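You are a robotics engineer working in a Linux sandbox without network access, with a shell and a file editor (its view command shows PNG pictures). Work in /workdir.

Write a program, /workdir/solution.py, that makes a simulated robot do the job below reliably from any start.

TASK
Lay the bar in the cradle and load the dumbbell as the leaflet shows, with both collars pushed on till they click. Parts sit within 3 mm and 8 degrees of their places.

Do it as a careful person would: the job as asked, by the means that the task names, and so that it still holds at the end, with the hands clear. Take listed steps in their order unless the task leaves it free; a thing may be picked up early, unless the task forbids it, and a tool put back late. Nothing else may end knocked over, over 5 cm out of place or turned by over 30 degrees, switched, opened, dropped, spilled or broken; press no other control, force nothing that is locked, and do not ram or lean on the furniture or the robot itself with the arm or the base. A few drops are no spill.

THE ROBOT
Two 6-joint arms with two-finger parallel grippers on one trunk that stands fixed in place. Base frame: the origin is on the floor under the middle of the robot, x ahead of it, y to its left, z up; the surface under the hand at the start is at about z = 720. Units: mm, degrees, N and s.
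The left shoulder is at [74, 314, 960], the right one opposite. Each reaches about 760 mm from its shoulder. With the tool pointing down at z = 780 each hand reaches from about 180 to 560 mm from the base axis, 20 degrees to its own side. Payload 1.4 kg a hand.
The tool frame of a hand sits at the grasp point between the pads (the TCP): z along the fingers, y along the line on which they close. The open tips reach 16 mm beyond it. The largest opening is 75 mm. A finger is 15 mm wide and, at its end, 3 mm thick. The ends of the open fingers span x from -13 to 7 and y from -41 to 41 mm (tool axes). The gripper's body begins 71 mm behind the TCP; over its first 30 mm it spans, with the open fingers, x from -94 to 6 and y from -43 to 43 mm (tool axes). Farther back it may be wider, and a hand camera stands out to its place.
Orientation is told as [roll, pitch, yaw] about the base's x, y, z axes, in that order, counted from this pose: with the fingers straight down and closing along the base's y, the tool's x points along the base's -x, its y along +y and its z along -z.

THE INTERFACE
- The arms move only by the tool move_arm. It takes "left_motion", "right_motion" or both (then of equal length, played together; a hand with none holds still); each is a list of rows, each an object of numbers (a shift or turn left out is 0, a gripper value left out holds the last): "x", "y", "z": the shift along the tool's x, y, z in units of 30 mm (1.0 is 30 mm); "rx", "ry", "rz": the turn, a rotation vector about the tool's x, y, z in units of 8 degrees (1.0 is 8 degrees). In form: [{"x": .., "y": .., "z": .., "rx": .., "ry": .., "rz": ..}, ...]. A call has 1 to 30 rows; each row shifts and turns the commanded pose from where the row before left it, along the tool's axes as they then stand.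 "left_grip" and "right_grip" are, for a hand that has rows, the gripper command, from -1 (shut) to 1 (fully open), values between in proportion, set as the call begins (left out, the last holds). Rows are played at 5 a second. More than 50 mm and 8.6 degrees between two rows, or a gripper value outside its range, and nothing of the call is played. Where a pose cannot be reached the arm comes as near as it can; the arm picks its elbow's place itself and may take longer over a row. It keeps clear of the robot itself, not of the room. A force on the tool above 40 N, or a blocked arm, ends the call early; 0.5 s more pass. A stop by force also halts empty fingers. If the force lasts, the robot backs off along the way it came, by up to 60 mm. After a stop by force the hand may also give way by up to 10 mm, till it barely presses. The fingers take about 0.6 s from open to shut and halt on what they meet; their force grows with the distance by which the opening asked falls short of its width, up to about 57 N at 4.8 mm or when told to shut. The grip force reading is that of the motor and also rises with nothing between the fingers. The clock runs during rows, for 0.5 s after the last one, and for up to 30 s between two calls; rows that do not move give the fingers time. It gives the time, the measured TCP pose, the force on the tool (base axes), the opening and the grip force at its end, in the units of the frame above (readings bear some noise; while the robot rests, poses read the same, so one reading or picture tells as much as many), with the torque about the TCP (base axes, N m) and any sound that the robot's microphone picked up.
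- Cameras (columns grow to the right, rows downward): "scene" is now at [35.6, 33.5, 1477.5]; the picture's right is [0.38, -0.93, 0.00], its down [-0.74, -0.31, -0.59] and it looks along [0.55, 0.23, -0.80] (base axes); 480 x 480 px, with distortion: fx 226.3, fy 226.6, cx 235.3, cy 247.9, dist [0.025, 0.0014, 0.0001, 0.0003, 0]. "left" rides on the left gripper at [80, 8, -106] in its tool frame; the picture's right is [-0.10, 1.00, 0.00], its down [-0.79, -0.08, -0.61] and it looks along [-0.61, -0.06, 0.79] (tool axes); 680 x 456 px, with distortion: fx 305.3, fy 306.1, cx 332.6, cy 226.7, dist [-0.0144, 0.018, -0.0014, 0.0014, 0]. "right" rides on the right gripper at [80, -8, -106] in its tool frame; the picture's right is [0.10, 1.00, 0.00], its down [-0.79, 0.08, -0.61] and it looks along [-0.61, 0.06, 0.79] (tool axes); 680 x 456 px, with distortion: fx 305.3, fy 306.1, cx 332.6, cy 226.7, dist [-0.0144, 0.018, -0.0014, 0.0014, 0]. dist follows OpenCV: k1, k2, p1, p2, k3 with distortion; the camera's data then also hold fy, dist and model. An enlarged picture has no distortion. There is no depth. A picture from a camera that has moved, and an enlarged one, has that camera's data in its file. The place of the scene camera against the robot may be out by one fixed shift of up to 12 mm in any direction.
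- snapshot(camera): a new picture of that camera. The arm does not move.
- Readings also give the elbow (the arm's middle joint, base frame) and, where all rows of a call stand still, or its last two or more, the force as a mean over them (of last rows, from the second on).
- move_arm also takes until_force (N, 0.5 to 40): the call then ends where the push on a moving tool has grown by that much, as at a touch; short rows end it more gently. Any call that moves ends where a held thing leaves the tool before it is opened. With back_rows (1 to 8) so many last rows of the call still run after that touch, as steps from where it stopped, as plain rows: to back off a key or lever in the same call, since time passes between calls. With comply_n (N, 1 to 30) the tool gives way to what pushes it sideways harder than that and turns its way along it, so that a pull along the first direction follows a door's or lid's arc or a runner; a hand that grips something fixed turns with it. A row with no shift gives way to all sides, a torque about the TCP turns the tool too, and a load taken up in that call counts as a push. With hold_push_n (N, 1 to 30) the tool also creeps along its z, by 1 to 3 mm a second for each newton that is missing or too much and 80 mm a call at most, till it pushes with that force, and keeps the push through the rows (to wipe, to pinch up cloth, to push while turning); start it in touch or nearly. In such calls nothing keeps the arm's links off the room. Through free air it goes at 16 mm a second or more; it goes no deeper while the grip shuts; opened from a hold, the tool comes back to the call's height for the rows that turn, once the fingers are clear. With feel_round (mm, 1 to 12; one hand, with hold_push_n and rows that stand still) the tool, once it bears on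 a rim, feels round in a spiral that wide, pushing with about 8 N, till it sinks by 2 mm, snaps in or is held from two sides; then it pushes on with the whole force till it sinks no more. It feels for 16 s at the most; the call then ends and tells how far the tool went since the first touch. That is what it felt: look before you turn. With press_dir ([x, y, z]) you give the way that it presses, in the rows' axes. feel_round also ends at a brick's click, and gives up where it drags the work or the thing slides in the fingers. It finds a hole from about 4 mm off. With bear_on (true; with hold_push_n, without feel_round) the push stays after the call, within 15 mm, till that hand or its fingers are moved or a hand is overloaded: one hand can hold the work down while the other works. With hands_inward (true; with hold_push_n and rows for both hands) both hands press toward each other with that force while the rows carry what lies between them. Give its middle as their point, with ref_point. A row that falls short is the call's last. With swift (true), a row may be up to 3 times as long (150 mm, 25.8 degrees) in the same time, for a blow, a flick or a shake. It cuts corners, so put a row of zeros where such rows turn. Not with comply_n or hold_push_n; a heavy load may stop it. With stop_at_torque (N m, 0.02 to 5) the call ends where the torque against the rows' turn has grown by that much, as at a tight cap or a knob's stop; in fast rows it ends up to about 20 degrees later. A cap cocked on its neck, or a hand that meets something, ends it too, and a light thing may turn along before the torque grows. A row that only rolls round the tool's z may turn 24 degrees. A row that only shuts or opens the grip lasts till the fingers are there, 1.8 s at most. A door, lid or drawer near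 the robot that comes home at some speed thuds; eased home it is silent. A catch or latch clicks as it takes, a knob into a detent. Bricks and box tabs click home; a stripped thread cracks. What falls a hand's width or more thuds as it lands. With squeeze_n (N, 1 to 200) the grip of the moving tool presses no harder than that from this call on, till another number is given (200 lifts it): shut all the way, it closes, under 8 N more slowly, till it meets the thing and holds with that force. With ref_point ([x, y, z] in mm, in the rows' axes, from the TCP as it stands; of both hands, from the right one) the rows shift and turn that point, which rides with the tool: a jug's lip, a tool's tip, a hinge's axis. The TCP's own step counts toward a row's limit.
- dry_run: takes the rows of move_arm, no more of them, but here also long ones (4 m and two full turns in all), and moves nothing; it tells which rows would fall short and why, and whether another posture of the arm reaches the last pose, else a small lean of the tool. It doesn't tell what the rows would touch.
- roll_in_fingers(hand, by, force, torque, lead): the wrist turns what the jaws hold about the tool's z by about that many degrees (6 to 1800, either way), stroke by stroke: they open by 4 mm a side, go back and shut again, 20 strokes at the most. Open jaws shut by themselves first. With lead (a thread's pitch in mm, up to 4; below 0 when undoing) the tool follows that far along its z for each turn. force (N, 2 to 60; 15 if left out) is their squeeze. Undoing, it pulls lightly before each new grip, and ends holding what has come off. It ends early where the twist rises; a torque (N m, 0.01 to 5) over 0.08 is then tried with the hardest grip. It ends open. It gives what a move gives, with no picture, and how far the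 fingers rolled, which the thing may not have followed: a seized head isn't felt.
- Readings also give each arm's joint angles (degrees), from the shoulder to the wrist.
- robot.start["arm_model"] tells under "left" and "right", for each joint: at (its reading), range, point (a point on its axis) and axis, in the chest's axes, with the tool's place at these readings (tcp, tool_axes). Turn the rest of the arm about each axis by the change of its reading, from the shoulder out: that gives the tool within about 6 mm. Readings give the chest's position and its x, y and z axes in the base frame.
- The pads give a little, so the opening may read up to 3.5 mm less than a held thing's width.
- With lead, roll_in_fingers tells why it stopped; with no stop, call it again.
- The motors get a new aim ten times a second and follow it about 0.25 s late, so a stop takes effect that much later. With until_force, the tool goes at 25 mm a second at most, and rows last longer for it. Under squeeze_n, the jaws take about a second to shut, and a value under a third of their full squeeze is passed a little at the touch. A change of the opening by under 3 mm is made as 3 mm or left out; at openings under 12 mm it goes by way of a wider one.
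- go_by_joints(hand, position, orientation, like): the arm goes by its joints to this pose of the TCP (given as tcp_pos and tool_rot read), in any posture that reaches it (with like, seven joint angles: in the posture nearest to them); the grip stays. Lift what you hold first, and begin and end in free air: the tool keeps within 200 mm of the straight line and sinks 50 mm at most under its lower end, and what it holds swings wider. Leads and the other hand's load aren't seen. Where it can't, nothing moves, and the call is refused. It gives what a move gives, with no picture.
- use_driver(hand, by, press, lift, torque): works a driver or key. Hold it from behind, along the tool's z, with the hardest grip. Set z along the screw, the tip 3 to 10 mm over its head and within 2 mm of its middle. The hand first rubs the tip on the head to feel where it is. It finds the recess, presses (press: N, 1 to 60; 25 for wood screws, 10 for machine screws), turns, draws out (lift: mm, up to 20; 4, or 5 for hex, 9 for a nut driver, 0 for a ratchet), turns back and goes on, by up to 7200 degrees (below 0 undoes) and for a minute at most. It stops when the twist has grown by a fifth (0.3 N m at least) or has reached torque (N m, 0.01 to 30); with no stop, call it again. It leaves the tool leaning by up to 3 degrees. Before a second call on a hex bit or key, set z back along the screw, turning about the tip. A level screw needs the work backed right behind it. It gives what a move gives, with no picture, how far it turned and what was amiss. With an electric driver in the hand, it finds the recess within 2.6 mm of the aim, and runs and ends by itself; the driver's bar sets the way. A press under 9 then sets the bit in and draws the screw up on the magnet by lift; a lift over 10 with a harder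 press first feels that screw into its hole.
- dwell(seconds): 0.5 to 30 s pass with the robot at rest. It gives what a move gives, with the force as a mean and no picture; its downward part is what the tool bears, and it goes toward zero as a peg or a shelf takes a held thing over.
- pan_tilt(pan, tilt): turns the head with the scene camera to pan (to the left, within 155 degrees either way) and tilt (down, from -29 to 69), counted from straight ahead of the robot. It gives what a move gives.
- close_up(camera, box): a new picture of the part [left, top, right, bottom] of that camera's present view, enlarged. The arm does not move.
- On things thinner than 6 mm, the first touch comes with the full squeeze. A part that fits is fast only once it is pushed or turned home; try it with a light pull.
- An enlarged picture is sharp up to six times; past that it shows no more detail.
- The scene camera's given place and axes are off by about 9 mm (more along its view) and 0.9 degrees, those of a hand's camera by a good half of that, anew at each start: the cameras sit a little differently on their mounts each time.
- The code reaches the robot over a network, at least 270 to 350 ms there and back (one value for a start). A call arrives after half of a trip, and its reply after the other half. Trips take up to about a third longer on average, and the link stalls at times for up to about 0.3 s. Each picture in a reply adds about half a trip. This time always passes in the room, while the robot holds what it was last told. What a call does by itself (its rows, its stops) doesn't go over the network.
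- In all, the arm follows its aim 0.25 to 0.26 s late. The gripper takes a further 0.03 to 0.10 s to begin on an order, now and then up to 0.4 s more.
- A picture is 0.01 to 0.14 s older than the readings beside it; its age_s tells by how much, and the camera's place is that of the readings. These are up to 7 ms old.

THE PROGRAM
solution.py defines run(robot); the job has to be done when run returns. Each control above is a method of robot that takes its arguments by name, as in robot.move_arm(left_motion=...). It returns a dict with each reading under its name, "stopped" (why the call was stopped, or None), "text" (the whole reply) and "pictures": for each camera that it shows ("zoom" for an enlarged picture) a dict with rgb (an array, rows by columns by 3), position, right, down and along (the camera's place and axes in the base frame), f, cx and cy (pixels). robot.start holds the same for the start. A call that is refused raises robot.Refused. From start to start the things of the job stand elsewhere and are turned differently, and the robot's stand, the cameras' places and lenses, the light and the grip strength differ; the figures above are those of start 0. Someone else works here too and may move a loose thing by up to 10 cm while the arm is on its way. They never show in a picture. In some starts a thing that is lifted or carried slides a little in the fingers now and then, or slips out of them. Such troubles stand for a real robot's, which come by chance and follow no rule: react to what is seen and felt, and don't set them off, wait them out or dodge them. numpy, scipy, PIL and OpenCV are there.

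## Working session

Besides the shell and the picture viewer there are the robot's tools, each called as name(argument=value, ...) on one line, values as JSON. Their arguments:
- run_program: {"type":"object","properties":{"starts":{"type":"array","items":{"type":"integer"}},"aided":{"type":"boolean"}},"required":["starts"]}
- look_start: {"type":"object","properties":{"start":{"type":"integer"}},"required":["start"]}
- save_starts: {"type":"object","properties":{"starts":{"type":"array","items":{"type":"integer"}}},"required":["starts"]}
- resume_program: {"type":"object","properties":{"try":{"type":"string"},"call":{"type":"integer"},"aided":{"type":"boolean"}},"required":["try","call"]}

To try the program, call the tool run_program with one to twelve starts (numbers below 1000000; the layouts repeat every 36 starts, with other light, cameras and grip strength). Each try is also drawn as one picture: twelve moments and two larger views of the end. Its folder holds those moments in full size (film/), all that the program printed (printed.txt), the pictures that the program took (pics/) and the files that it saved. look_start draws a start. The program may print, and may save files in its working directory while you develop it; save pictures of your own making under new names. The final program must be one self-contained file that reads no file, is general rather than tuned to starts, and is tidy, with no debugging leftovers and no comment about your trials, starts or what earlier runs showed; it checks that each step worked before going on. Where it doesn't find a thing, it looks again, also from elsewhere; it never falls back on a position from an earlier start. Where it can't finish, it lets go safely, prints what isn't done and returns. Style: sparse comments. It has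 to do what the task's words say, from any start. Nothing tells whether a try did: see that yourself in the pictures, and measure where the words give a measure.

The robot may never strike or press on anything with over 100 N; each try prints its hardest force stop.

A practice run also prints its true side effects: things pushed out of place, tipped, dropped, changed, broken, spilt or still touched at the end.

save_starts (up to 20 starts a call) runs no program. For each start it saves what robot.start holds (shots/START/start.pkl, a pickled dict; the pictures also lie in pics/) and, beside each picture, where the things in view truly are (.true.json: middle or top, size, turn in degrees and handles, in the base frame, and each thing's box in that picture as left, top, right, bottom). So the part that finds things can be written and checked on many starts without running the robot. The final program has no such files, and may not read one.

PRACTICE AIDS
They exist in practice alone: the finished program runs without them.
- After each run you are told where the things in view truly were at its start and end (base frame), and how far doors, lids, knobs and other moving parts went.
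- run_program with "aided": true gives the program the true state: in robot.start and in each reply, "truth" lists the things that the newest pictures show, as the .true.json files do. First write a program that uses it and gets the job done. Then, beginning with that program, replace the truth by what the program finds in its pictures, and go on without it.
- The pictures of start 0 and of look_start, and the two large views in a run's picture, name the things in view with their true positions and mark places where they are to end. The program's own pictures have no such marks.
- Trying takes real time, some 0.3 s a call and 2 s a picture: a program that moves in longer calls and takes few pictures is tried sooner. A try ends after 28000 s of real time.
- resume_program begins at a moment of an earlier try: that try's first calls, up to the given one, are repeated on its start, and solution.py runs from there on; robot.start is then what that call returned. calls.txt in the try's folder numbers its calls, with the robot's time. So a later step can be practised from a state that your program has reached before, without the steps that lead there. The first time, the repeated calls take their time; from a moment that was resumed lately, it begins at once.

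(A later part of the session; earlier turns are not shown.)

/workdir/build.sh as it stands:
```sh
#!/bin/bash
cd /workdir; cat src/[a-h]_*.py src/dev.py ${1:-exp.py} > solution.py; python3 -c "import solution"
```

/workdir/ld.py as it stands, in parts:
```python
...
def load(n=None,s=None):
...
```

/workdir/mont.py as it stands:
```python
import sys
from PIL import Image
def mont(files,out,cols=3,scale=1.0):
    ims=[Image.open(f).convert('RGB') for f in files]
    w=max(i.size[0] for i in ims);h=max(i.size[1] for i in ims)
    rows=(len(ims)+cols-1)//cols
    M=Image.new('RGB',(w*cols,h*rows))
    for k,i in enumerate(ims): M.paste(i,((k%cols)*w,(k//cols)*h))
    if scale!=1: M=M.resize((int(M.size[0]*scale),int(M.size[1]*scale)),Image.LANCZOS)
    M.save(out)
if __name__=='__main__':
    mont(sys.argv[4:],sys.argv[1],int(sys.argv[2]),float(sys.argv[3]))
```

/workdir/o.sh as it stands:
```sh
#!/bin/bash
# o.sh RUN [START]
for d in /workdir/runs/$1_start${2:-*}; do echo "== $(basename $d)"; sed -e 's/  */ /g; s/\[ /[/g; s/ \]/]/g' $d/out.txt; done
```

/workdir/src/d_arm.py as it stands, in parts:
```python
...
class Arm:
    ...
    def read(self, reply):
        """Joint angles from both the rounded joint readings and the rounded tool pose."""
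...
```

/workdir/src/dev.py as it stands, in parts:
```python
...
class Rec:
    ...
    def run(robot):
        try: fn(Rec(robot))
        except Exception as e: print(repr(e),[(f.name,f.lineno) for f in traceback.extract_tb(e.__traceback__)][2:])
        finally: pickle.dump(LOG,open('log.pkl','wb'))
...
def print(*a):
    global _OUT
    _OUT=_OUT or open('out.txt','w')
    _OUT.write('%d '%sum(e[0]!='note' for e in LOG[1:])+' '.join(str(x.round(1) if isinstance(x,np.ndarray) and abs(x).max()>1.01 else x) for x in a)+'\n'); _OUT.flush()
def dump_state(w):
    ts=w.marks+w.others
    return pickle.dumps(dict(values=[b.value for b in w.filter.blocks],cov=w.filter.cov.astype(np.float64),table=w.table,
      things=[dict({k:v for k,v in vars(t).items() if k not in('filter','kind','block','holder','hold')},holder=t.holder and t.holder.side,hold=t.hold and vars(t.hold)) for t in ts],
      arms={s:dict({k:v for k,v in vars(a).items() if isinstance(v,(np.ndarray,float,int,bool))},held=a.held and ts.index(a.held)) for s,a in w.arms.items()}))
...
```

run_program(starts=[34,10,29,3,17,0], aided=true)

```text
start 34: the program ran to its end; ended at 13 s after 5 calls; force stops 0; side effects: none; picture: runs/026_start34/film.png
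truly, at the start (base frame, mm): dumbbell bar middle [512.0, 214.0, 741.0], turned 82.0 degrees; blue weight plate middle [419.0, 454.0, 778.0], turned -2.0 degrees; yellow weight plate middle [518.0, 67.0, 767.0], turned -178.0 degrees; blue weight plate middle [416.0, 394.0, 778.0], turned -2.0 degrees; yellow weight plate middle [521.0, 7.0, 767.0], turned -178.0 degrees; red collar middle [423.0, 514.0, 752.0], turned -2.0 degrees; red collar middle [518.0, -54.0, 752.0], turned 2.0 degrees; plate rest middle [423.0, 454.0, 735.0], turned -92.0 degrees; orange wound rope middle [501.0, -250.0, 736.0], turned -92.0 degrees; plate rest middle [518.0, 6.0, 732.0], turned -88.0 degrees; bar rest middle [400.0, 190.0, 737.0], turned -90.0 degrees; white rope tray middle [424.0, -395.0, 745.0], turned -90.0 degrees
truly, at the end (base frame, mm): dumbbell bar middle [512.0, 214.0, 741.0], turned 82.0 degrees; blue weight plate middle [419.0, 454.0, 778.0], turned -2.0 degrees; yellow weight plate middle [518.0, 67.0, 767.0], turned -178.0 degrees; blue weight plate middle [416.0, 394.0, 778.0], turned -2.0 degrees; yellow weight plate middle [521.0, 7.0, 767.0], turned -178.0 degrees; red collar middle [423.0, 514.0, 752.0], turned -2.0 degrees; red collar middle [518.0, -54.0, 752.0], turned 2.0 degrees; blue wound rope middle [385.0, -606.0, 736.0], turned -2.0 degrees; plate rest middle [423.0, 454.0, 735.0], turned -92.0 degrees; white rope tray middle [424.0, -395.0, 745.0], turned -90.0 degrees; green wound rope middle [382.0, -797.0, 736.0], turned 177.0 degrees

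start 10: the program ran to its end; ended at 11 s after 5 calls; force stops 0; side effects: none; picture: runs/026_start10/film.png
truly, at the start (base frame, mm): dumbbell bar middle [427.0, 93.0, 741.0], turned -87.0 degrees; blue weight plate middle [371.0, 308.0, 778.0], turned 2.0 degrees; yellow weight plate middle [507.0, -115.0, 767.0], turned 152.0 degrees; blue weight plate middle [373.0, 248.0, 778.0], turned 2.0 degrees; yellow weight plate middle [478.0, -168.0, 767.0], turned 152.0 degrees; red collar middle [371.0, 368.0, 752.0], turned 2.0 degrees; red collar middle [445.0, -218.0, 752.0], turned -28.0 degrees; plate rest middle [475.0, -166.0, 732.0], turned -118.0 degrees; plate rest middle [375.0, 308.0, 735.0], turned -88.0 degrees; orange wound rope middle [451.0, -400.0, 736.0], turned -92.0 degrees; bar rest middle [350.0, 40.0, 737.0], turned -90.0 degrees; white rope tray middle [374.0, -545.0, 745.0], turned -90.0 degrees
truly, at the end (base frame, mm): dumbbell bar middle [427.0, 93.0, 741.0], turned -87.0 degrees; blue weight plate middle [371.0, 308.0, 778.0], turned 2.0 degrees; yellow weight plate middle [507.0, -115.0, 767.0], turned 152.0 degrees; blue weight plate middle [373.0, 248.0, 778.0], turned 2.0 degrees; yellow weight plate middle [478.0, -168.0, 767.0], turned 152.0 degrees; red collar middle [371.0, 368.0, 752.0], turned 2.0 degrees; red collar middle [445.0, -218.0, 752.0], turned -28.0 degrees; white rope tray middle [374.0, -545.0, 745.0], turned -90.0 degrees; blue wound rope middle [335.0, -756.0, 736.0], turned -2.0 degrees; orange wound rope middle [451.0, -400.0, 736.0], turned -92.0 degrees; plate rest middle [375.0, 308.0, 735.0], turned -88.0 degrees

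start 29: the program ran to its end; ended at 11 s after 5 calls; force stops 0; side effects: none; picture: runs/026_start29/film.png
truly, at the start (base frame, mm): dumbbell bar middle [498.0, -15.0, 741.0], turned 91.0 degrees; blue weight plate middle [535.0, 265.0, 778.0], turned -27.0 degrees; yellow weight plate middle [475.0, -186.0, 767.0], turned 163.0 degrees; blue weight plate middle [508.0, 211.0, 778.0], turned -27.0 degrees; yellow weight plate middle [457.0, -243.0, 767.0], turned 163.0 degrees; red collar middle [565.0, 317.0, 752.0], turned -27.0 degrees; red collar middle [433.0, -298.0, 752.0], turned -18.0 degrees; plate rest middle [454.0, -242.0, 732.0], turned -108.0 degrees; orange wound rope middle [551.0, -400.0, 736.0], turned -92.0 degrees; plate rest middle [539.0, 263.0, 735.0], turned -117.0 degrees; white rope tray middle [474.0, -545.0, 745.0], turned -90.0 degrees; bar rest middle [450.0, 40.0, 737.0], turned -90.0 degrees
truly, at the end (base frame, mm): dumbbell bar middle [498.0, -15.0, 741.0], turned 91.0 degrees; blue weight plate middle [535.0, 265.0, 778.0], turned -27.0 degrees; yellow weight plate middle [475.0, -186.0, 767.0], turned 163.0 degrees; blue weight plate middle [508.0, 211.0, 778.0], turned -27.0 degrees; yellow weight plate middle [457.0, -243.0, 767.0], turned 163.0 degrees; red collar middle [565.0, 317.0, 752.0], turned -27.0 degrees; red collar middle [433.0, -298.0, 752.0], turned -18.0 degrees; white rope tray middle [474.0, -545.0, 745.0], turned -90.0 degrees; blue wound rope middle [435.0, -756.0, 736.0], turned -2.0 degrees

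start 3: the program ran to its end; ended at 10 s after 5 calls; force stops 0; side effects: none; picture: runs/026_start3/film.png
truly, at the start (base frame, mm): dumbbell bar middle [543.0, 5.0, 741.0], turned 173.0 degrees; blue weight plate middle [466.0, 318.0, 778.0], turned 16.0 degrees; yellow weight plate middle [472.0, -97.0, 767.0], turned -154.0 degrees; blue weight plate middle [482.0, 260.0, 778.0], turned 16.0 degrees; yellow weight plate middle [499.0, -151.0, 767.0], turned -154.0 degrees; red collar middle [452.0, 376.0, 752.0], turned 16.0 degrees; red collar middle [520.0, -207.0, 752.0], turned 26.0 degrees; plate rest middle [470.0, 319.0, 735.0], turned -74.0 degrees; white rope tray middle [424.0, -445.0, 745.0], turned -90.0 degrees; blue wound rope middle [385.0, -656.0, 736.0], turned -2.0 degrees; bar rest middle [400.0, 140.0, 737.0], turned -90.0 degrees; orange wound rope middle [501.0, -300.0, 736.0], turned -92.0 degrees
truly, at the end (base frame, mm): dumbbell bar middle [543.0, 5.0, 741.0], turned 173.0 degrees; blue weight plate middle [466.0, 318.0, 778.0], turned 16.0 degrees; yellow weight plate middle [472.0, -97.0, 767.0], turned -154.0 degrees; blue weight plate middle [482.0, 260.0, 778.0], turned 16.0 degrees; yellow weight plate middle [499.0, -151.0, 767.0], turned -154.0 degrees; red collar middle [452.0, 376.0, 752.0], turned 16.0 degrees; red collar middle [520.0, -207.0, 752.0], turned 26.0 degrees; blue wound rope middle [385.0, -656.0, 736.0], turned -2.0 degrees; white rope tray middle [424.0, -445.0, 745.0], turned -90.0 degrees

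start 17: the program ran to its end; ended at 12 s after 5 calls; force stops 0; side effects: none; picture: runs/026_start17/film.png
truly, at the start (base frame, mm): dumbbell bar middle [316.0, 206.0, 741.0], turned -36.0 degrees; blue weight plate middle [334.0, 406.0, 778.0], turned -11.0 degrees; yellow weight plate middle [446.0, -94.0, 767.0], turned 144.0 degrees; blue weight plate middle [323.0, 347.0, 778.0], turned -11.0 degrees; yellow weight plate middle [411.0, -143.0, 767.0], turned 144.0 degrees; red collar middle [348.0, 464.0, 752.0], turned -11.0 degrees; red collar middle [371.0, -189.0, 752.0], turned -36.0 degrees; plate rest middle [408.0, -141.0, 732.0], turned -126.0 degrees; plate rest middle [338.0, 405.0, 735.0], turned -101.0 degrees; orange wound rope middle [402.0, -300.0, 736.0], turned -92.0 degrees; bar rest middle [283.0, 140.0, 737.0], turned -91.0 degrees; white rope tray middle [325.0, -445.0, 745.0], turned -90.0 degrees
truly, at the end (base frame, mm): dumbbell bar middle [316.0, 206.0, 741.0], turned -36.0 degrees; blue weight plate middle [334.0, 406.0, 778.0], turned -11.0 degrees; yellow weight plate middle [446.0, -94.0, 767.0], turned 144.0 degrees; blue weight plate middle [323.0, 347.0, 778.0], turned -11.0 degrees; yellow weight plate middle [411.0, -143.0, 767.0], turned 144.0 degrees; red collar middle [348.0, 464.0, 752.0], turned -11.0 degrees; red collar middle [371.0, -189.0, 752.0], turned -36.0 degrees; blue wound rope middle [285.0, -656.0, 736.0], turned -2.0 degrees; white rope tray middle [325.0, -445.0, 745.0], turned -90.0 degrees; plate rest middle [338.0, 405.0, 735.0], turned -101.0 degrees; green wound rope middle [283.0, -847.0, 736.0], turned 177.0 degrees; orange wound rope middle [402.0, -300.0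, 736.0], turned -92.0 degrees

start 0: the program ran to its end; ended at 10 s after 5 calls; force stops 0; side effects: none; picture: runs/026_start0/film.png
truly, at the start (base frame, mm): dumbbell bar middle [466.0, 374.0, 741.0], turned 173.0 degrees; blue weight plate middle [402.0, 522.0, 778.0], turned -4.0 degrees; yellow weight plate middle [471.0, 27.0, 767.0], turned 170.0 degrees; blue weight plate middle [398.0, 463.0, 778.0], turned -4.0 degrees; yellow weight plate middle [460.0, -32.0, 767.0], turned 170.0 degrees; red collar middle [408.0, 582.0, 752.0], turned -4.0 degrees; red collar middle [444.0, -90.0, 752.0], turned -10.0 degrees; white rope tray middle [374.0, -345.0, 745.0], turned -90.0 degrees; blue wound rope middle [335.0, -556.0, 736.0], turned -2.0 degrees; plate rest middle [406.0, 522.0, 735.0], turned -94.0 degrees; orange wound rope middle [451.0, -200.0, 736.0], turned -92.0 degrees; white rope tray middle [570.0, -345.0, 745.0], turned -90.0 degrees; green wound rope middle [332.0, -747.0, 736.0], turned 177.0 degrees; bar rest middle [350.0, 240.0, 737.0], turned -90.0 degrees
truly, at the end (base frame, mm): dumbbell bar middle [466.0, 374.0, 741.0], turned 173.0 degrees; blue weight plate middle [402.0, 522.0, 778.0], turned -4.0 degrees; yellow weight plate middle [471.0, 27.0, 767.0], turned 170.0 degrees; blue weight plate middle [398.0, 463.0, 778.0], turned -4.0 degrees; yellow weight plate middle [460.0, -32.0, 767.0], turned 170.0 degrees; red collar middle [408.0, 582.0, 752.0], turned -4.0 degrees; red collar middle [444.0, -90.0, 752.0], turned -10.0 degrees; blue wound rope middle [335.0, -556.0, 736.0], turned -2.0 degrees; plate rest middle [406.0, 522.0, 735.0], turned -94.0 degrees; green wound rope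 middle [332.0, -747.0, 736.0], turned 177.0 degrees; white rope tray middle [374.0, -345.0, 745.0], turned -90.0 degrees; bar rest middle [350.0, 240.0, 737.0], turned -90.0 degrees
```

```bash
cd /workdir && ./o.sh 026
```

```text
== 026_start0
5 PicklingError("Can't pickle <class '<run_path>.Thing'>: import of module '<run_path>' failed") [('run', 1575), ('survey', 1252), ('_take', 1652), ('dump_state', 1638)]
== 026_start10
5 PicklingError("Can't pickle <class '<run_path>.Thing'>: import of module '<run_path>' failed") [('run', 1575), ('survey', 1252), ('_take', 1652), ('dump_state', 1638)]
== 026_start17
5 PicklingError("Can't pickle <class '<run_path>.Thing'>: import of module '<run_path>' failed") [('run', 1575), ('survey', 1252), ('_take', 1652), ('dump_state', 1638)]
== 026_start29
5 PicklingError("Can't pickle <class '<run_path>.Thing'>: import of module '<run_path>' failed") [('run', 1575), ('survey', 1252), ('_take', 1652), ('dump_state', 1638)]
== 026_start3
5 PicklingError("Can't pickle <class '<run_path>.Thing'>: import of module '<run_path>' failed") [('run', 1575), ('survey', 1252), ('_take', 1652), ('dump_state', 1638)]
== 026_start34
5 PicklingError("Can't pickle <class '<run_path>.Thing'>: import of module '<run_path>' failed") [('run', 1575), ('survey', 1252), ('_take', 1652), ('dump_state', 1638)]
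```

```bash
cd /workdir && sed -i "s/'holder','hold')}/'holder','hold','slot')}/" src/dev.py && ./build.sh && cat ld.py && cat > smoke.py <<'E'
import os; from ld import *; import solution as S
log,pics=load(23,11); calls=[e for e in log if e[0]!='note']
class R:
    Refused=KeyError; start=calls[0][2]; i=0
    def __getattr__(s,name):
        def g(**kw):
            s.i+=1
            if s.i>20 or calls[s.i][0]!=name: raise SystemExit(f'smoke ok to {s.i}')
            return calls[s.i][2]
        return g
os.chdir('tmp'); S.run(R()); print(open('out.txt').read())
E
python3 smoke.py
```

```text
import pickle,glob,cv2,numpy as np,os,json
np.set_printoptions(precision=2,suppress=True,linewidth=170)
def rundir(n=None,s=None):
    ds=sorted(glob.glob('/workdir/runs/*'))
    if n is None: return ds[-1]
    return [d for d in ds if int(os.path.basename(d).split('_')[0])==int(n) and (s is None or d.endswith('start%d'%int(s)))][0]
class Pic(dict):
    def __missing__(s,k):
        if k=='rgb':
            return cv2.imread(s['file'])[...,::-1].copy()
        raise KeyError(k)
def load(n=None,s=None):
    d=rundir(n,s); log=pickle.load(open(d+'/log.pkl','rb'))
    files=sorted(glob.glob(d+'/pics/*.png'),key=lambda f:int(os.path.basename(f).split('_')[0]))
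    pics=[]; last=log[0][2]
    last['pictures']={c:Pic(p,file=f'{d}/pics/000_{c}.png') for c,p in last['pictures'].items()}
    for i,e in enumerate(log[1:]):
        if e[0]=='note': continue
        if 'clock' in e[2]: last=e[2]
        for c,p in list(e[2]['pictures'].items()):
            e[2]['pictures'][c]=Pic(p,camera=e[1].get('camera'),kind=c,box=e[1].get('box'),reading=last,truth=e[2].get('truth'),index=i+1)
            pics.append(e[2]['pictures'][c])
    for p,f in zip(pics[::-1],files[::-1]): p['file']=f
    return log,pics
class Fake:
    class Refused(Exception): pass
    def __init__(s,log): s.start=log[0][2]
def draw(S,w,view,things=None,scale=2,fingers=False):
    im=cv2.resize(view.rgb.clip(0,255).astype(np.uint8)[...,::-1],None,fx=scale,fy=scale,interpolation=cv2.INTER_CUBIC)
    eye=w.eye(view)
    for t in (things or w.things):
        if not t.known: continue
        M=S.inv(eye)@t.T
        p,_=w.outliner(view,t)(M)
        for u,v in (view.project(S.apply(M,p))+0.5)*scale: 
            if 0<=v<im.shape[0] and 0<=u<im.shape[1]: im[int(v),int(u)]=(0,255,0)
    if view.camera in w.arms:
        a=w.arms[view.camera]; M=S.inv(eye)@a.T
        p,_=S.finger_shape(a.opening).outline(S.inv(M)[:3,3])
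        for u,v in (view.project(S.apply(M,p))+0.5)*scale: 
            if 0<=v<im.shape[0] and 0<=u<im.shape[1]: im[int(v),int(u)]=(255,0,255)
    return imsmoke ok to 2
```

```bash
cd /workdir && cat > smoke.py <<'E'
import os; from ld import *; import solution as S
log,pics=load(23,11); calls=[e for e in log if e[0]!='note'][:22]
class R:
    Refused=KeyError; start=calls[0][2]; i=0
    def __getattr__(s,name):
        def g(**kw):
            s.i+=1; k=[i for i,c in enumerate(calls) if c[0]==name]
            if not k: raise SystemExit(f'smoke ok to {s.i}')
            return calls.pop(k[0])[2]
        return g
os.chdir('tmp'); S.run(R()); print(open('out.txt').read())
E
python3 smoke.py
```

```text
smoke ok to 22
```

run_program(starts=[34,10,29,17], aided=true)

```text
start 34: the program ran to its end; ended at 616 s after 241 calls; force stops 0; side effects: none; picture: runs/027_start34/film.png
truly, at the start (base frame, mm): dumbbell bar middle [512.0, 214.0, 741.0], turned 82.0 degrees; blue weight plate middle [419.0, 454.0, 778.0], turned -2.0 degrees; yellow weight plate middle [518.0, 67.0, 767.0], turned -178.0 degrees; blue weight plate middle [416.0, 394.0, 778.0], turned -2.0 degrees; yellow weight plate middle [521.0, 7.0, 767.0], turned -178.0 degrees; red collar middle [423.0, 514.0, 752.0], turned -2.0 degrees; red collar middle [518.0, -54.0, 752.0], turned 2.0 degrees; plate rest middle [423.0, 454.0, 735.0], turned -92.0 degrees; orange wound rope middle [501.0, -250.0, 736.0], turned -92.0 degrees; plate rest middle [518.0, 6.0, 732.0], turned -88.0 degrees; bar rest middle [400.0, 190.0, 737.0], turned -90.0 degrees; white rope tray middle [424.0, -395.0, 745.0], turned -90.0 degrees
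truly, at the end (base frame, mm): dumbbell bar middle [569.0, 189.0, 788.0], turned 90.0 degrees; blue weight plate middle [569.0, 262.0, 787.0], turned 0.0 degrees; yellow weight plate middle [569.0, 275.0, 787.0], turned 180.0 degrees; blue weight plate middle [569.0, 116.0, 787.0], turned 0.0 degrees; yellow weight plate middle [569.0, 104.0, 787.0], turned 0.0 degrees; red collar middle [569.0, 292.0, 788.0], turned 0.0 degrees; red collar middle [569.0, 87.0, 788.0], turned 0.0 degrees; blue wound rope middle [385.0, -606.0, 736.0], turned -2.0 degrees; plate rest middle [422.0, 454.0, 735.0], turned -92.0 degrees; white rope tray middle [424.0, -395.0, 745.0], turned -90.0 degrees; green wound rope middle [382.0, -797.0, 736.0], turned 177.0 degrees

start 10: the program ran to its end; ended at 747 s after 299 calls; force stops 0; side effects: none; picture: runs/027_start10/film.png
truly, at the start (base frame, mm): dumbbell bar middle [427.0, 93.0, 741.0], turned -87.0 degrees; blue weight plate middle [371.0, 308.0, 778.0], turned 2.0 degrees; yellow weight plate middle [507.0, -115.0, 767.0], turned 152.0 degrees; blue weight plate middle [373.0, 248.0, 778.0], turned 2.0 degrees; yellow weight plate middle [478.0, -168.0, 767.0], turned 152.0 degrees; red collar middle [371.0, 368.0, 752.0], turned 2.0 degrees; red collar middle [445.0, -218.0, 752.0], turned -28.0 degrees; plate rest middle [475.0, -166.0, 732.0], turned -118.0 degrees; plate rest middle [375.0, 308.0, 735.0], turned -88.0 degrees; orange wound rope middle [451.0, -400.0, 736.0], turned -92.0 degrees; bar rest middle [350.0, 40.0, 737.0], turned -90.0 degrees; white rope tray middle [374.0, -545.0, 745.0], turned -90.0 degrees
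truly, at the end (base frame, mm): dumbbell bar middle [519.0, 40.0, 788.0], turned -90.0 degrees; blue weight plate middle [519.0, 113.0, 787.0], turned 0.0 degrees; yellow weight plate middle [519.0, 125.0, 787.0], turned -180.0 degrees; blue weight plate middle [519.0, -33.0, 787.0], turned 0.0 degrees; yellow weight plate middle [519.0, -46.0, 787.0], turned 0.0 degrees; red collar middle [519.0, 142.0, 788.0], turned 0.0 degrees; red collar middle [519.0, -63.0, 788.0], turned 0.0 degrees; white rope tray middle [374.0, -545.0, 745.0], turned -90.0 degrees; blue wound rope middle [335.0, -756.0, 736.0], turned -2.0 degrees; plate rest middle [375.0, 308.0, 735.0], turned -87.0 degrees; orange wound rope middle [451.0, -400.0, 736.0], turned -92.0 degrees

start 29: the program ran to its end; ended at 1196 s after 453 calls; force stops 1, the hardest at 40 N; side effects: none; picture: runs/027_start29/film.png
truly, at the start (base frame, mm): dumbbell bar middle [498.0, -15.0, 741.0], turned 91.0 degrees; blue weight plate middle [535.0, 265.0, 778.0], turned -27.0 degrees; yellow weight plate middle [475.0, -186.0, 767.0], turned 163.0 degrees; blue weight plate middle [508.0, 211.0, 778.0], turned -27.0 degrees; yellow weight plate middle [457.0, -243.0, 767.0], turned 163.0 degrees; red collar middle [565.0, 317.0, 752.0], turned -27.0 degrees; red collar middle [433.0, -298.0, 752.0], turned -18.0 degrees; plate rest middle [454.0, -242.0, 732.0], turned -108.0 degrees; orange wound rope middle [551.0, -400.0, 736.0], turned -92.0 degrees; plate rest middle [539.0, 263.0, 735.0], turned -117.0 degrees; white rope tray middle [474.0, -545.0, 745.0], turned -90.0 degrees; bar rest middle [450.0, 40.0, 737.0], turned -90.0 degrees
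truly, at the end (base frame, mm): dumbbell bar middle [620.0, 40.0, 788.0], turned 90.0 degrees; blue weight plate middle [619.0, 113.0, 787.0], turned 0.0 degrees; yellow weight plate middle [619.0, 125.0, 787.0], turned -180.0 degrees; blue weight plate middle [620.0, -33.0, 787.0], turned 1.0 degrees; yellow weight plate middle [620.0, -46.0, 787.0], turned 0.0 degrees; red collar middle [619.0, 143.0, 788.0], turned 0.0 degrees; red collar middle [620.0, -63.0, 788.0], turned 0.0 degrees; white rope tray middle [474.0, -545.0, 745.0], turned -90.0 degrees; blue wound rope middle [435.0, -756.0, 736.0], turned -2.0 degrees

start 17: the program ran to its end; ended at 564 s after 221 calls; force stops 0; side effects: none; picture: runs/027_start17/film.png
truly, at the start (base frame, mm): dumbbell bar middle [316.0, 206.0, 741.0], turned -36.0 degrees; blue weight plate middle [334.0, 406.0, 778.0], turned -11.0 degrees; yellow weight plate middle [446.0, -94.0, 767.0], turned 144.0 degrees; blue weight plate middle [323.0, 347.0, 778.0], turned -11.0 degrees; yellow weight plate middle [411.0, -143.0, 767.0], turned 144.0 degrees; red collar middle [348.0, 464.0, 752.0], turned -11.0 degrees; red collar middle [371.0, -189.0, 752.0], turned -36.0 degrees; plate rest middle [408.0, -141.0, 732.0], turned -126.0 degrees; plate rest middle [338.0, 405.0, 735.0], turned -101.0 degrees; orange wound rope middle [402.0, -300.0, 736.0], turned -92.0 degrees; bar rest middle [283.0, 140.0, 737.0], turned -91.0 degrees; white rope tray middle [325.0, -445.0, 745.0], turned -90.0 degrees
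truly, at the end (base frame, mm): dumbbell bar middle [469.0, 140.0, 788.0], turned -90.0 degrees; blue weight plate middle [469.0, 213.0, 787.0], turned 1.0 degrees; yellow weight plate middle [469.0, 226.0, 787.0], turned -180.0 degrees; blue weight plate middle [470.0, 67.0, 787.0], turned 0.0 degrees; yellow weight plate middle [470.0, 54.0, 787.0], turned -180.0 degrees; red collar middle [469.0, 243.0, 788.0], turned 0.0 degrees; red collar middle [470.0, 37.0, 788.0], turned 0.0 degrees; blue wound rope middle [285.0, -656.0, 736.0], turned -2.0 degrees; white rope tray middle [325.0, -445.0, 745.0], turned -90.0 degrees; plate rest middle [337.0, 405.0, 735.0], turned -100.0 degrees; green wound rope middle [283.0, -847.0, 736.0], turned 177.0 degrees; orange wound rope middle [402.0, -300.0, 736.0], turned -92.0 degrees
```

```bash
cd /workdir && ./o.sh 027
```

```text
== 027_start10
19 bar opening 27.6
21 left lean 35 0.3
32 peck 0 [0.1 -0.4 23.] [0.4 -1.8 14.3] [0. 1. 0.01]
43 peck 0 [-0.7 -0.6 22.7] [1.8 1. 14.3] [-0. 1. 0.]
50 peck 1 [0.9 1.6 21.8] [-0.1 -0.5 14.] [-0. 1. 0.01]
53 peck -1 [0.6 -0.9 22.1] [1.3 0.2 12.8] [-0.01 1. 0.03]
64 peck 2 [-2.3 -5.5 20.3] [2.1 -3.3 15.5] [0.01 1. 0.02]
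77 peck -2 [-2.1 -3.1 19.7] [2.3 -3.3 14.8] [-0. 1. 0.01]
88 peck 0 [0.4 1. 21.6] [-1.1 -0.6 4.] [-0. 1. 0.]
94 bar [-0.3 1.5 0.2]
102 yellow plate opening 10.9
103 drag 0 [-15.6 -15.6 0.] [-6.7 -5. 0.3] [0.46 0.89 0.02]
104 drag 1.5 [-15.6 -15.6 0.] [-10.6 -8.7 0.4] [0.46 0.89 0.01]
105 drag 3 [-15.6 -15.6 0.] [-25.5 -28. 1.] [0.5 0.86 -0.04]
109 room 21.247492912184413
117 blue plate opening 13.9
119 left lean 45 7.1
130 try [-0.2 -128.4 -1.] [0.7 -112.1 -0.4]
131 push 0.5 [0.4 -72.4 -0.5]
135 blue plate [0.3 -72.8 -0.9]
143 blue plate opening 13.9
145 left lean 25 0.0
154 try [-0.4 130.4 0.7] [-0.3 112.6 -0.4]
155 push 0.5 [0. 72.8 -0.7]
159 blue plate [-0.6 73.2 -0.5]
167 yellow plate opening 10.9
169 left lean 25 0.0
178 try [0.2 127.6 0.9] [0.2 111.1 0.2]
179 push 0.5 [0.2 94.3 0.8]
183 yellow plate [-0.3 94.8 -0.7]
188 press left 0.1 [1. 75.8 0.6] -0.5 
205 yellow plate opening 10.9
207 right lean 35 0.2
216 try [0.1 -127.9 0.] [-0.3 -121.9 -0.2]
218 try [-0.3 -121.9 -0.2] [-1.2 -108.3 -0.2]
219 push 0.5 [-1.6 -94.5 0.4]
223 yellow plate [-0.5 -97.2 -0.6]
228 press right 0.7 [1.9 -77.1 0.4] -0.3 
239 collar opening 42.8
241 right lean 25 0.0
249 try [0.2 -133. 0.] [0. -116.6 -0.3]
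250 push 0.5 [-0.6 -104.3 -0.7]
254 collar [-0.3 -104.1 -0.3]
259 press right 0.3 [1.1 -87.7 0.5] -0.2 snap
272 collar opening 42.8
274 left lean 25 0.6
285 try [-0.4 133.7 0.8] [0.4 116.1 -0.1]
286 push 0.5 [0.5 103.7 -0.1]
290 collar [0.4 104.5 -0.7]
295 press left 0.1 [3. 87.1 2.3] -0.4 snap
299 DONE
== 027_start17
19 bar opening 27.5
21 left lean 0 2.9
30 peck 0 [0.3 0.1 22.6] [-1.1 -0.9 4.9] [0.01 1. -0.]
36 bar [0.34 -0.26 0.23]
44 blue plate opening 13.9
46 left lean 30 0.1
54 try [-0.6 -129.6 -1.5] [0.3 -112.8 0.2]
55 push 0.5 [-0.1 -72.2 0.1]
59 blue plate [-0. -72.6 -0.9]
67 blue plate opening 13.9
69 left lean 25 0.0
78 try [-0.9 128.8 0.9] [-0.8 115.2 0.2]
79 push 0.5 [-1. 73.2 0.2]
83 blue plate [-0.8 73.2 -0.6]
91 yellow plate opening 10.7
93 left lean 25 0.0
104 try [-1.1 127.6 0.7] [-0.2 111. 1.1]
105 push 0.5 [-1.3 94.2 1.4]
109 yellow plate [-0.3 94.1 -0.7]
114 press left 0.1 [0.6 76.9 -0.6] -0.2 
125 yellow plate opening 10.7
127 left lean 30 0.1
134 try [-1.2 -127.4 -0.1] [-0.1 -111.8 0.7]
135 push 0.5 [-0.4 -94.5 -0.]
139 yellow plate [0.4 -94.6 -0.7]
146 press left 0.1 [1.1 -76.1 -0.2] -0.5 
157 collar opening 42.6
159 left lean 25 0.0
168 try [0.4 134.1 0.] [-0.5 116.5 0.]
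169 push 0.5 [-0.3 104.1 -0.4]
173 collar [0.1 104.8 -0.6]
178 press left 0.1 [1.7 86.6 1.5] -0.5 snap
195 collar opening 42.9
197 right lean 25 0.0
204 try [1. -133.5 -0.4] [0.2 -128.1 -1.1]
206 try [0.2 -128.1 -1.1] [-0.7 -114.3 -0.1]
207 push 0.5 [-1.7 -102. -0.2]
211 collar [0.2 -103.3 -0.7]
216 press right 1.1 [-0.8 -87. 0.1] -0.5 snap
221 DONE
== 027_start29
19 bar opening 27.3
21 left lean 55 7.5
34 TROUBLE the left arm stopped in row 9 (left hand): the force on the tool passed its limit at 40 N (the readings are from after the stop); the commanded pose is now the measured one
36 left lean 55 7.5
42 peck 0 [-0.1 -1.2 22.5] [1. -1.5 15.2] [-0.01 1. 0.]
47 peck 0 [-0.6 0.1 22.4] [-1.1 0.5 12.] [-0.01 1. 0.01]
57 peck 1 [0.3 0.5 22.9] [0.5 0.6 12.6] [-0.01 1. -0.]
66 peck -1 [0. 0.2 21.4] [-1.1 -1.7 12.8] [-0.01 1. 0.]
71 peck 2 [-0.8 1.1 22.4] [-0.7 0.5 11.9] [-0. 1. -0.]
84 peck -2 [-0.7 -3.1 21.1] [1.7 -4.1 16.1] [-0.02 1. -0.01]
92 peck 0 [-0.3 -0.9 22.7] [0.5 -0.9 13.8] [-0.01 1. -0.]
92 TROUBLE the bar does not go into the cradle
94 left lean 55 7.5
104 peck 0 [0.6 0.5 21.5] [-0.2 0.8 11.3] [-0.01 1. 0.]
107 peck 0 [0.3 -0.2 21.4] [0.1 0.7 11.6] [-0.01 1. 0.]
110 peck 1 [0.2 0.2 21.7] [-0.7 0.7 10.8] [-0.01 1. 0.]
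115 peck -1 [0.5 -0.2 21.2] [-0.4 0.6 11.3] [-0.01 1. 0.]
124 peck 2 [-0.5 1.3 21.3] [-0.2 0.7 11.1] [-0. 1. -0.]
130 peck -2 [-0.6 -2.7 21.9] [2.5 -2.7 15.7] [-0.02 1. -0.01]
143 peck 0 [0.4 -1.7 22.8] [0.1 -1. 13.4] [-0.01 1. -0.]
143 TROUBLE the bar does not go into the cradle
145 left lean 55 7.5
155 peck 0 [-0.4 -0.6 21.4] [2.3 0.3 13.9] [-0.02 1. -0.01]
158 peck 0 [-0.6 0.1 21.8] [-0.3 -0.4 12.7] [-0.01 1. -0.]
166 peck 1 [-0.4 0.3 21.1] [-1.1 0.6 7.2] [-0.01 1. 0.]
172 bar [-1.6 1.9 0.7]
180 blue plate opening 14.0
182 left lean 60 17.1
193 try [-0. -129.5 -0.6] [-3.9 -126.5 0.8]
195 try [-3.9 -126.5 0.8] [-8.3 -126.4 1.7]
201 try [0.1 -128.9 0.1] [-3.1 -126.3 1.8]
203 try [-3.1 -126.3 1.8] [-1.4 -126.2 1.7]
209 try [-0.5 -127.8 -1.] [-4.2 -126.6 0.4]
211 try [-4.2 -126.6 0.4] [-0.9 -125.9 1.6]
218 try [0.2 -129.1 -0.3] [-5.2 -126.4 1.4]
220 try [-5.2 -126.4 1.4] [-9.5 -126.4 1.4]
221 TROUBLE the blue plate does not go onto the sleeve
223 left lean 60 16.3
233 try [-0.3 -128.8 -1.1] [-4.6 -126.4 1.]
235 try [-4.6 -126.4 1.] [-1.4 -125.4 2.1]
239 try [0.3 -128.3 -0.6] [-0.5 -124.3 1.2]
241 try [-0.5 -124.3 1.2] [-1.8 -125.3 1.9]
248 try [0.7 -128.9 0.5] [-4.3 -126.2 0.5]
250 try [-4.3 -126.2 0.5] [-1.6 -124.9 1.7]
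257 try [-0.8 -128.5 -0.7] [-5.2 -126.2 0.]
259 try [-5.2 -126.2 0.] [-0.9 -111.7 0.2]
260 push 0.5 [0.7 -72.6 1.7]
264 blue plate [-0.3 -73.3 -0.7]
272 blue plate opening 14.0
274 left lean 35 2.7
282 try [-0.1 128.5 1.5] [-0.7 112.9 0.8]
283 push 0.5 [-0.4 72.6 1.2]
287 blue plate [-0.1 73. -0.6]
296 yellow plate opening 10.9
298 left lean 40 0.9
308 try [-1. 127.7 -1.3] [-1.1 122.2 -0.1]
310 try [-1.1 122.2 -0.1] [-1.5 108.3 -0.2]
311 push 0.5 [-1.1 94.1 0.3]
315 yellow plate [-0.2 96.7 -0.7]
320 press left 3.0 [0.8 76.3 -0.] -0.2 
339 yellow plate opening 10.9
341 right lean 45 1.5
352 try [0.7 -127.9 0.8] [0.4 -122.6 -0.4]
354 TROUBLE the yellow plate is not seen in the hand
356 right lean 45 1.6
365 try [-0. -127.6 0.6] [-0.8 -109.2 -0.1]
366 push 0.5 [-1.2 -92.5 0.7]
370 yellow plate [-0.1 -93.2 -0.9]
375 press right 4.9 [1.9 -76.9 0.8] -0.2 
388 collar opening 42.9
390 left lean 30 0.1
400 try [-1. 132.8 0.8] [-0.5 118. -0.1]
401 push 0.5 [0. 104.8 -0.4]
405 collar [-0.1 105.7 -0.5]
411 press left 3.0 [1.2 88.4 1.6] -0.4 snap
423 collar opening 42.9
425 right lean 35 0.3
438 try [-0.5 -133.5 0.] [-0.7 -117.3 -0.7]
439 push 0.5 [0.4 -104.1 -0.3]
443 collar [-0. -105.2 -0.1]
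448 press right 4.1 [0.5 -88.2 -0.] -0.4 snap
453 DONE
== 027_start34
19 bar opening 27.3
21 left lean 25 0.0
32 peck 0 [-1. -0. 21.6] [-1.6 3.1 2.4] [0. -1. -0.01]
38 bar [-0.51 -0.52 0.11]
46 yellow plate opening 10.8
47 drag 0 [-9.6 -35.7 0.] [-6.1 -21.5 0.3] [-0.04 1. 0.04]
48 drag 1.5 [-9.6 -35.7 0.] [-10.2 -38.1 1.7] [-0.03 1. -0.]
52 room 7.517845500917986
60 blue plate opening 13.9
62 left lean 35 1.1
69 try [0.4 -130.4 0.6] [0.9 -112.2 -1.1]
70 push 0.5 [0.9 -72.5 -0.7]
74 blue plate [-0. -72.7 -0.7]
82 blue plate opening 13.9
84 left lean 25 0.0
91 try [0.7 128.1 0.] [0.2 116. 0.4]
92 push 0.5 [-1.2 73.2 -0.8]
96 blue plate [0. 72.8 -1.]
105 yellow plate opening 10.9
107 left lean 25 0.0
118 try [-0.5 127.4 0.3] [0.8 110.3 0.5]
119 push 0.5 [0.3 93.2 0.5]
123 yellow plate [-0.3 93.8 -0.7]
128 press left 0.1 [-0.2 77.6 -1.1] -0.4 
140 yellow plate opening 10.8
142 left lean 40 0.6
149 try [0.8 -127.6 0.4] [0.8 -111.3 -0.6]
150 push 0.5 [0.9 -92.7 -0.3]
154 yellow plate [0.5 -94. -0.6]
159 press left 1.1 [0.9 -75.9 0.4] -0.4 
178 collar opening 42.8
180 right lean 40 0.8
189 try [0.5 -134.1 0.8] [0.7 -128.5 0.]
191 try [0.7 -128.5 0.] [-0.4 -115.3 0.8]
192 push 0.5 [-1.7 -103. -0.1]
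196 collar [-0. -104. -0.3]
205 press left 3.5 [-0.6 -84.3 -0.5] -0.1 snap
210 found collar [-147.2 326. -34.6] [0.06 1. -0.01]
217 collar opening 42.6
219 left lean 25 0.0
226 try [0.3 133.2 -0.3] [0.7 120.1 0.2]
227 push 0.5 [0. 104.3 0.]
231 collar [0. 104.6 -0.7]
237 press left 0.2 [-0.7 87.7 -1.6] -0.4 snap
241 DONE
```

```bash
cd /workdir && cp -r src src_v3 && python3 show.py 027 29 19 47 flF | sed -e 's/  */ /g; s/\[ /[/g'; python3 show.py 027 29 48 172 l | sed -e 's/  */ /g; s/\[ /[/g; s/LOOK.*|//' | paste -sd' ' ; python3 show.py 027 10 19 94 l | sed -e 's/  */ /g; s/\[ /[/g; s/LOOK.*|//' | paste -sd' '
```

```text
20 l 8 to [501. -36. 788.] err [-0.8 1.5 -5.7] [-0.1 0.7 -0.1 0. 0. 0.1] F [0. 1. -9.] 27.3
21 LOOK cra71 bar88 | bar[-124. -54. -10.] e[0.3 0.4 -0.1]
22 l 22 to [619. 20. 840.] err [-0.2 2.6 -3.2] [-0.1 0.2 0.2 -0.1 0.2 -0.1] F [0. -1. -2.] 27.3
23 LOOK cra72 bar88 | bar[-2. -1. 49.] e[0.1 0.2 -0.6]
24 l 9 to [619. 20. 812.] err [1.3 -0.4 7.9] [-0. -0.8 0.1 0.1 0.1 -0.1] F [-7. 4. -1.] 27.3
25 l 9 to [619. 20. 812.] err [1.7 -0. 3.5] [-0.1 -0.2 -0. -0.3 -0.1 -0.1] F [-7. 4. -2.] 27.3
26 l 10 to [619. 20. 812.] err [0.3 1. 2. ] [-0.1 -0.3 -0. 0.5 -0.1 0.3] F [-7. 4. -1.] 27.3
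27 LOOK cra67 bar88 | bar[0. 1. 24.] e[0.2 0.2 -0.6]
28 l 10 to [619. 20. 812.] err [1. -2.2 3.8] [0.1 -0.2 -0.2 -0.2 -0. 0.1] F [-4. 3. -2.] 27.3
29 l 10 to [619. 20. 812.] err [-1.8 3.2 -3.3] [-0.1 -0.1 0.6 0. 0.1 0.1] F [-2. -0. -2.] 27.3
30 l 11 to [619. 20. 812.] err [-0.2 -1.2 0.8] [0.1 -0. -0.1 -0. 0.2 0.1] F [-7. 5. -1.] 27.3
31 LOOK cra69 bar87 | bar[0. 1. 24.] e[1. -0.1 -1.4]
32 l 10 to [619. 20. 812.] err [0.2 0.6 -0.7] [-0. 0.1 -0.1 0.1 0.1 0.3] F [-6. 5. -2.] 27.3
33 LOOK cra73 bar89 | bar[0. 1. 22.] e[0.4 0.1 -0.6]
34 STOP stopped in row 9 (left hand): the force on the tool passed its limit at 40 N (the readings are from after the stop); the commanded pose is now the measured one
34 l 6 to [619. 20. 794.] err [0.9 0.7 9. ] [0.1 -1. -0. 0.7 0.8 0.3] F [-0. 1. -0.] 27.3
36 l 7 to [620. 20. 843.] err [0.2 0.4 -1.5] [-0.1 0.2 -0. -0.1 -0.1 0. ] F [1. -0. -10.] 27.3
37 l 1 to [619. 20. 840.] err [-0.7 1. -0.8] [-0. -0.1 0.2 0.1 0.1 -0.1] F [10. -5. -10.] 27.3
38 LOOK cra72 bar89 | bar[-2. 0. 49.] e[0.1 0.2 -0.7]
39 l 9 to [619. 20. 812.] err [0.9 0.1 2. ] [-0. -0.1 -0.3 0.4 0.1 -0.1] F [-6. 3. -2.] 27.3
40 l 10 to [619. 20. 812.] err [0.1 0.7 -0.7] [-0. 0.1 0.2 -0.3 0.1 -0.1] F [0. -0. -2.] 27.3
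41 LOOK cra72 bar89 | bar[-1. -1. 23.] e[0.9 -0.2 -0.5]
42 l 7 to [619. 20. 794.] err [0.9 -1.5 11.2] [0.2 -1.2 0.1 0.6 0.4 -0.3] F [-13. 7. 3.] 27.3
43 l 12 to [619. 20. 812.] err [0.7 -1.3 0.9] [0.1 0.1 0.2 -0.9 -0. -0. ] F [0. -1. -2.] 27.3
44 l 10 to [619. 20. 812.] err [1.3 -2.3 2.5] [0. -0. -0.4 -0.1 -0.2 0.4] F [-5. 3. -1.] 27.3
45 l 10 to [619. 20. 812.] err [-0.5 0.3 0.2] [0. -0.1 0.1 0.2 0.1 0. ] F [1. -2. -2.] 27.3
46 LOOK cra71 bar89 | bar[-1. 0. 23.] e[0.4 0.1 -0.6]
47 l 7 to [619. 20. 794.] err [-1.1 0.4 7.8] [0.1 -1.2 0.1 1.6 0.4 -0.1] F [-6. 3. 4.] 27.3
51  bar[-2. 1. 21.] e[0.2 0.3 -0.7] 53  bar[0. 1. 25.] e[0.3 -0.4 -1.3] 56  bar[-1. 1. 24.] e[1.3 -0.5 -1.1] 61  bar[0. 1. 22.] e[0.4 0.3 -0.7] 65  bar[-1. 0. 22.] e[1. 0.2 -0.6] 70  bar[-1. 1. 23.] e[0.2 0.1 -0.6] 75  bar[0. 0. 22.] e[0.2 -0.6 -1.2] 79  bar[-1. -4. 24.] e[1.1 -0. -1. ] 83  bar[-1. -3. 22.] e[0.3 -0.1 -0.9] 88  bar[-2. -1. 23.] e[1.2 -0.3 -0.5] 91  bar[-1. -1. 24.] e[0.7 0.1 -1.3] 96  bar[-1. 0. 51.] e[-0. -0.2 -0.6] 100  bar[-2. 0. 22.] e[0.7 0.3 -1.2] 103  bar[0. 0. 22.] e[0.6 0.5 -0.5] 106  bar[0. 0. 22.] e[0.3 -0.2 -0.6] 109  bar[-1. 0. 23.] e[1.2 0.2 -1.3] 114  bar[0. 0. 22.] e[0.5 -0.2 -0.8] 119  bar[-2. 1. 20.] e[0.3 0.5 -0.8] 123  bar[-1. 1. 22.] e[0.5 0.3 -0.7] 126  bar[0. 0. 23.] e[0.3 -0.1 -0.9] 129  bar[-1. -3. 23.] e[0.4 0.3 -1.1] 134  bar[-3. -2. 22.] e[1.1 -0.1 -0.8] 138  bar[-1. -2. 23.] e[0.8 0.2 -1. ] 142  bar[0. -2. 24.] e[0.4 0.3 -1.2] 147  bar[0. -2. 54.] e[0.5 0.4 -1. ] 151  bar[-2. 1. 20.] e[0.5 0. -0.9] 154  bar[-1. -1. 22.] e[0.6 0.4 -0.6] 157  bar[-1. 0. 23.] e[0.4 0.1 -1.2] 162  bar[0. 0. 24.] e[0.3 -0.4 -0.9] 165  bar[-1. 0. 22.] e[0.6 0.3 -0.9] 168  bar[-2. 1. 8.] e[1.1 -0.1 -0.8] 172  bar[0. 1. 0.] e[-1.6 0.9 0.7]
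21  bar[-96. 54. -4.] e[0.2 0.8 0.3] 23  bar[-3. 4. 47.] e[-0.1 0.3 -0.4] 27  bar[-1. 0. 24.] e[2.1 1.4 -0. ] 31  bar[-1. -1. 23.] e[1.1 0.6 0. ] 34  bar[-2. -2. 22.] e[-0.8 3.5 1.5] 38  bar[2. -2. 22.] e[-0.5 3.1 0.8] 42  bar[1. -2. 22.] e[-1.7 1.4 0.7] 45  bar[1. -2. 21.] e[-0.5 3.9 1. ] 49  bar[1. -2. 21.] e[-0.1 3.6 0.8] 52  bar[0. -4. 21.] e[0.6 3.1 1.1] 55  bar[0. -1. 22.] e[5.4 9.9 11.4] 59  bar[0. -9. 17.] e[4.1 8. 8.4] 63  bar[-2. -8. 18.] e[-0.3 2.5 2.3] 68  bar[-1. -5. 17.] e[1.3 5.2 1.8] 72  bar[-1. -4. 18.] e[0.1 2.5 2. ] 76  bar[-2. -5. 18.] e[-0.1 1.9 1.7] 81  bar[-2. -2. 18.] e[-0. 4.9 3. ] 85  bar[1. -3. 20.] e[0.2 1.9 1.3] 87  bar[0. -1. 21.] e[0.4 2. 0.6] 90  bar[0. 0. 0.] e[0.3 1.6 -0.1] 94  bar[0. 0. 0.] e[-0.3 1.5 0.2]
```

```bash
cd /workdir && python3 show.py 027 10 19 64 l | sed -e 's/  */ /g; s/\[ /[/g; s/|.*//' | paste -sd' '; python3 mont.py tmp/m.png 2 1.2 runs/027_start10/ov_031.jpg runs/027_start10/ov_055.jpg runs/027_start29/ov_033.jpg runs/027_start29/ov_199.jpg
```

```text
21 LOOK cra81 bar81  23 LOOK cra73 bar80  27 LOOK cra64 bar82  31 LOOK cra68 bar84  34 LOOK cra59 bar80  38 LOOK cra64 bar84  42 LOOK cra63 bar81  45 LOOK cra62 bar185  49 LOOK cra63 bar85  52 LOOK cra57 bar190  55 LOOK cra54 bar185  59 LOOK cra62 bar88  63 LOOK cra65 bar88 
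```

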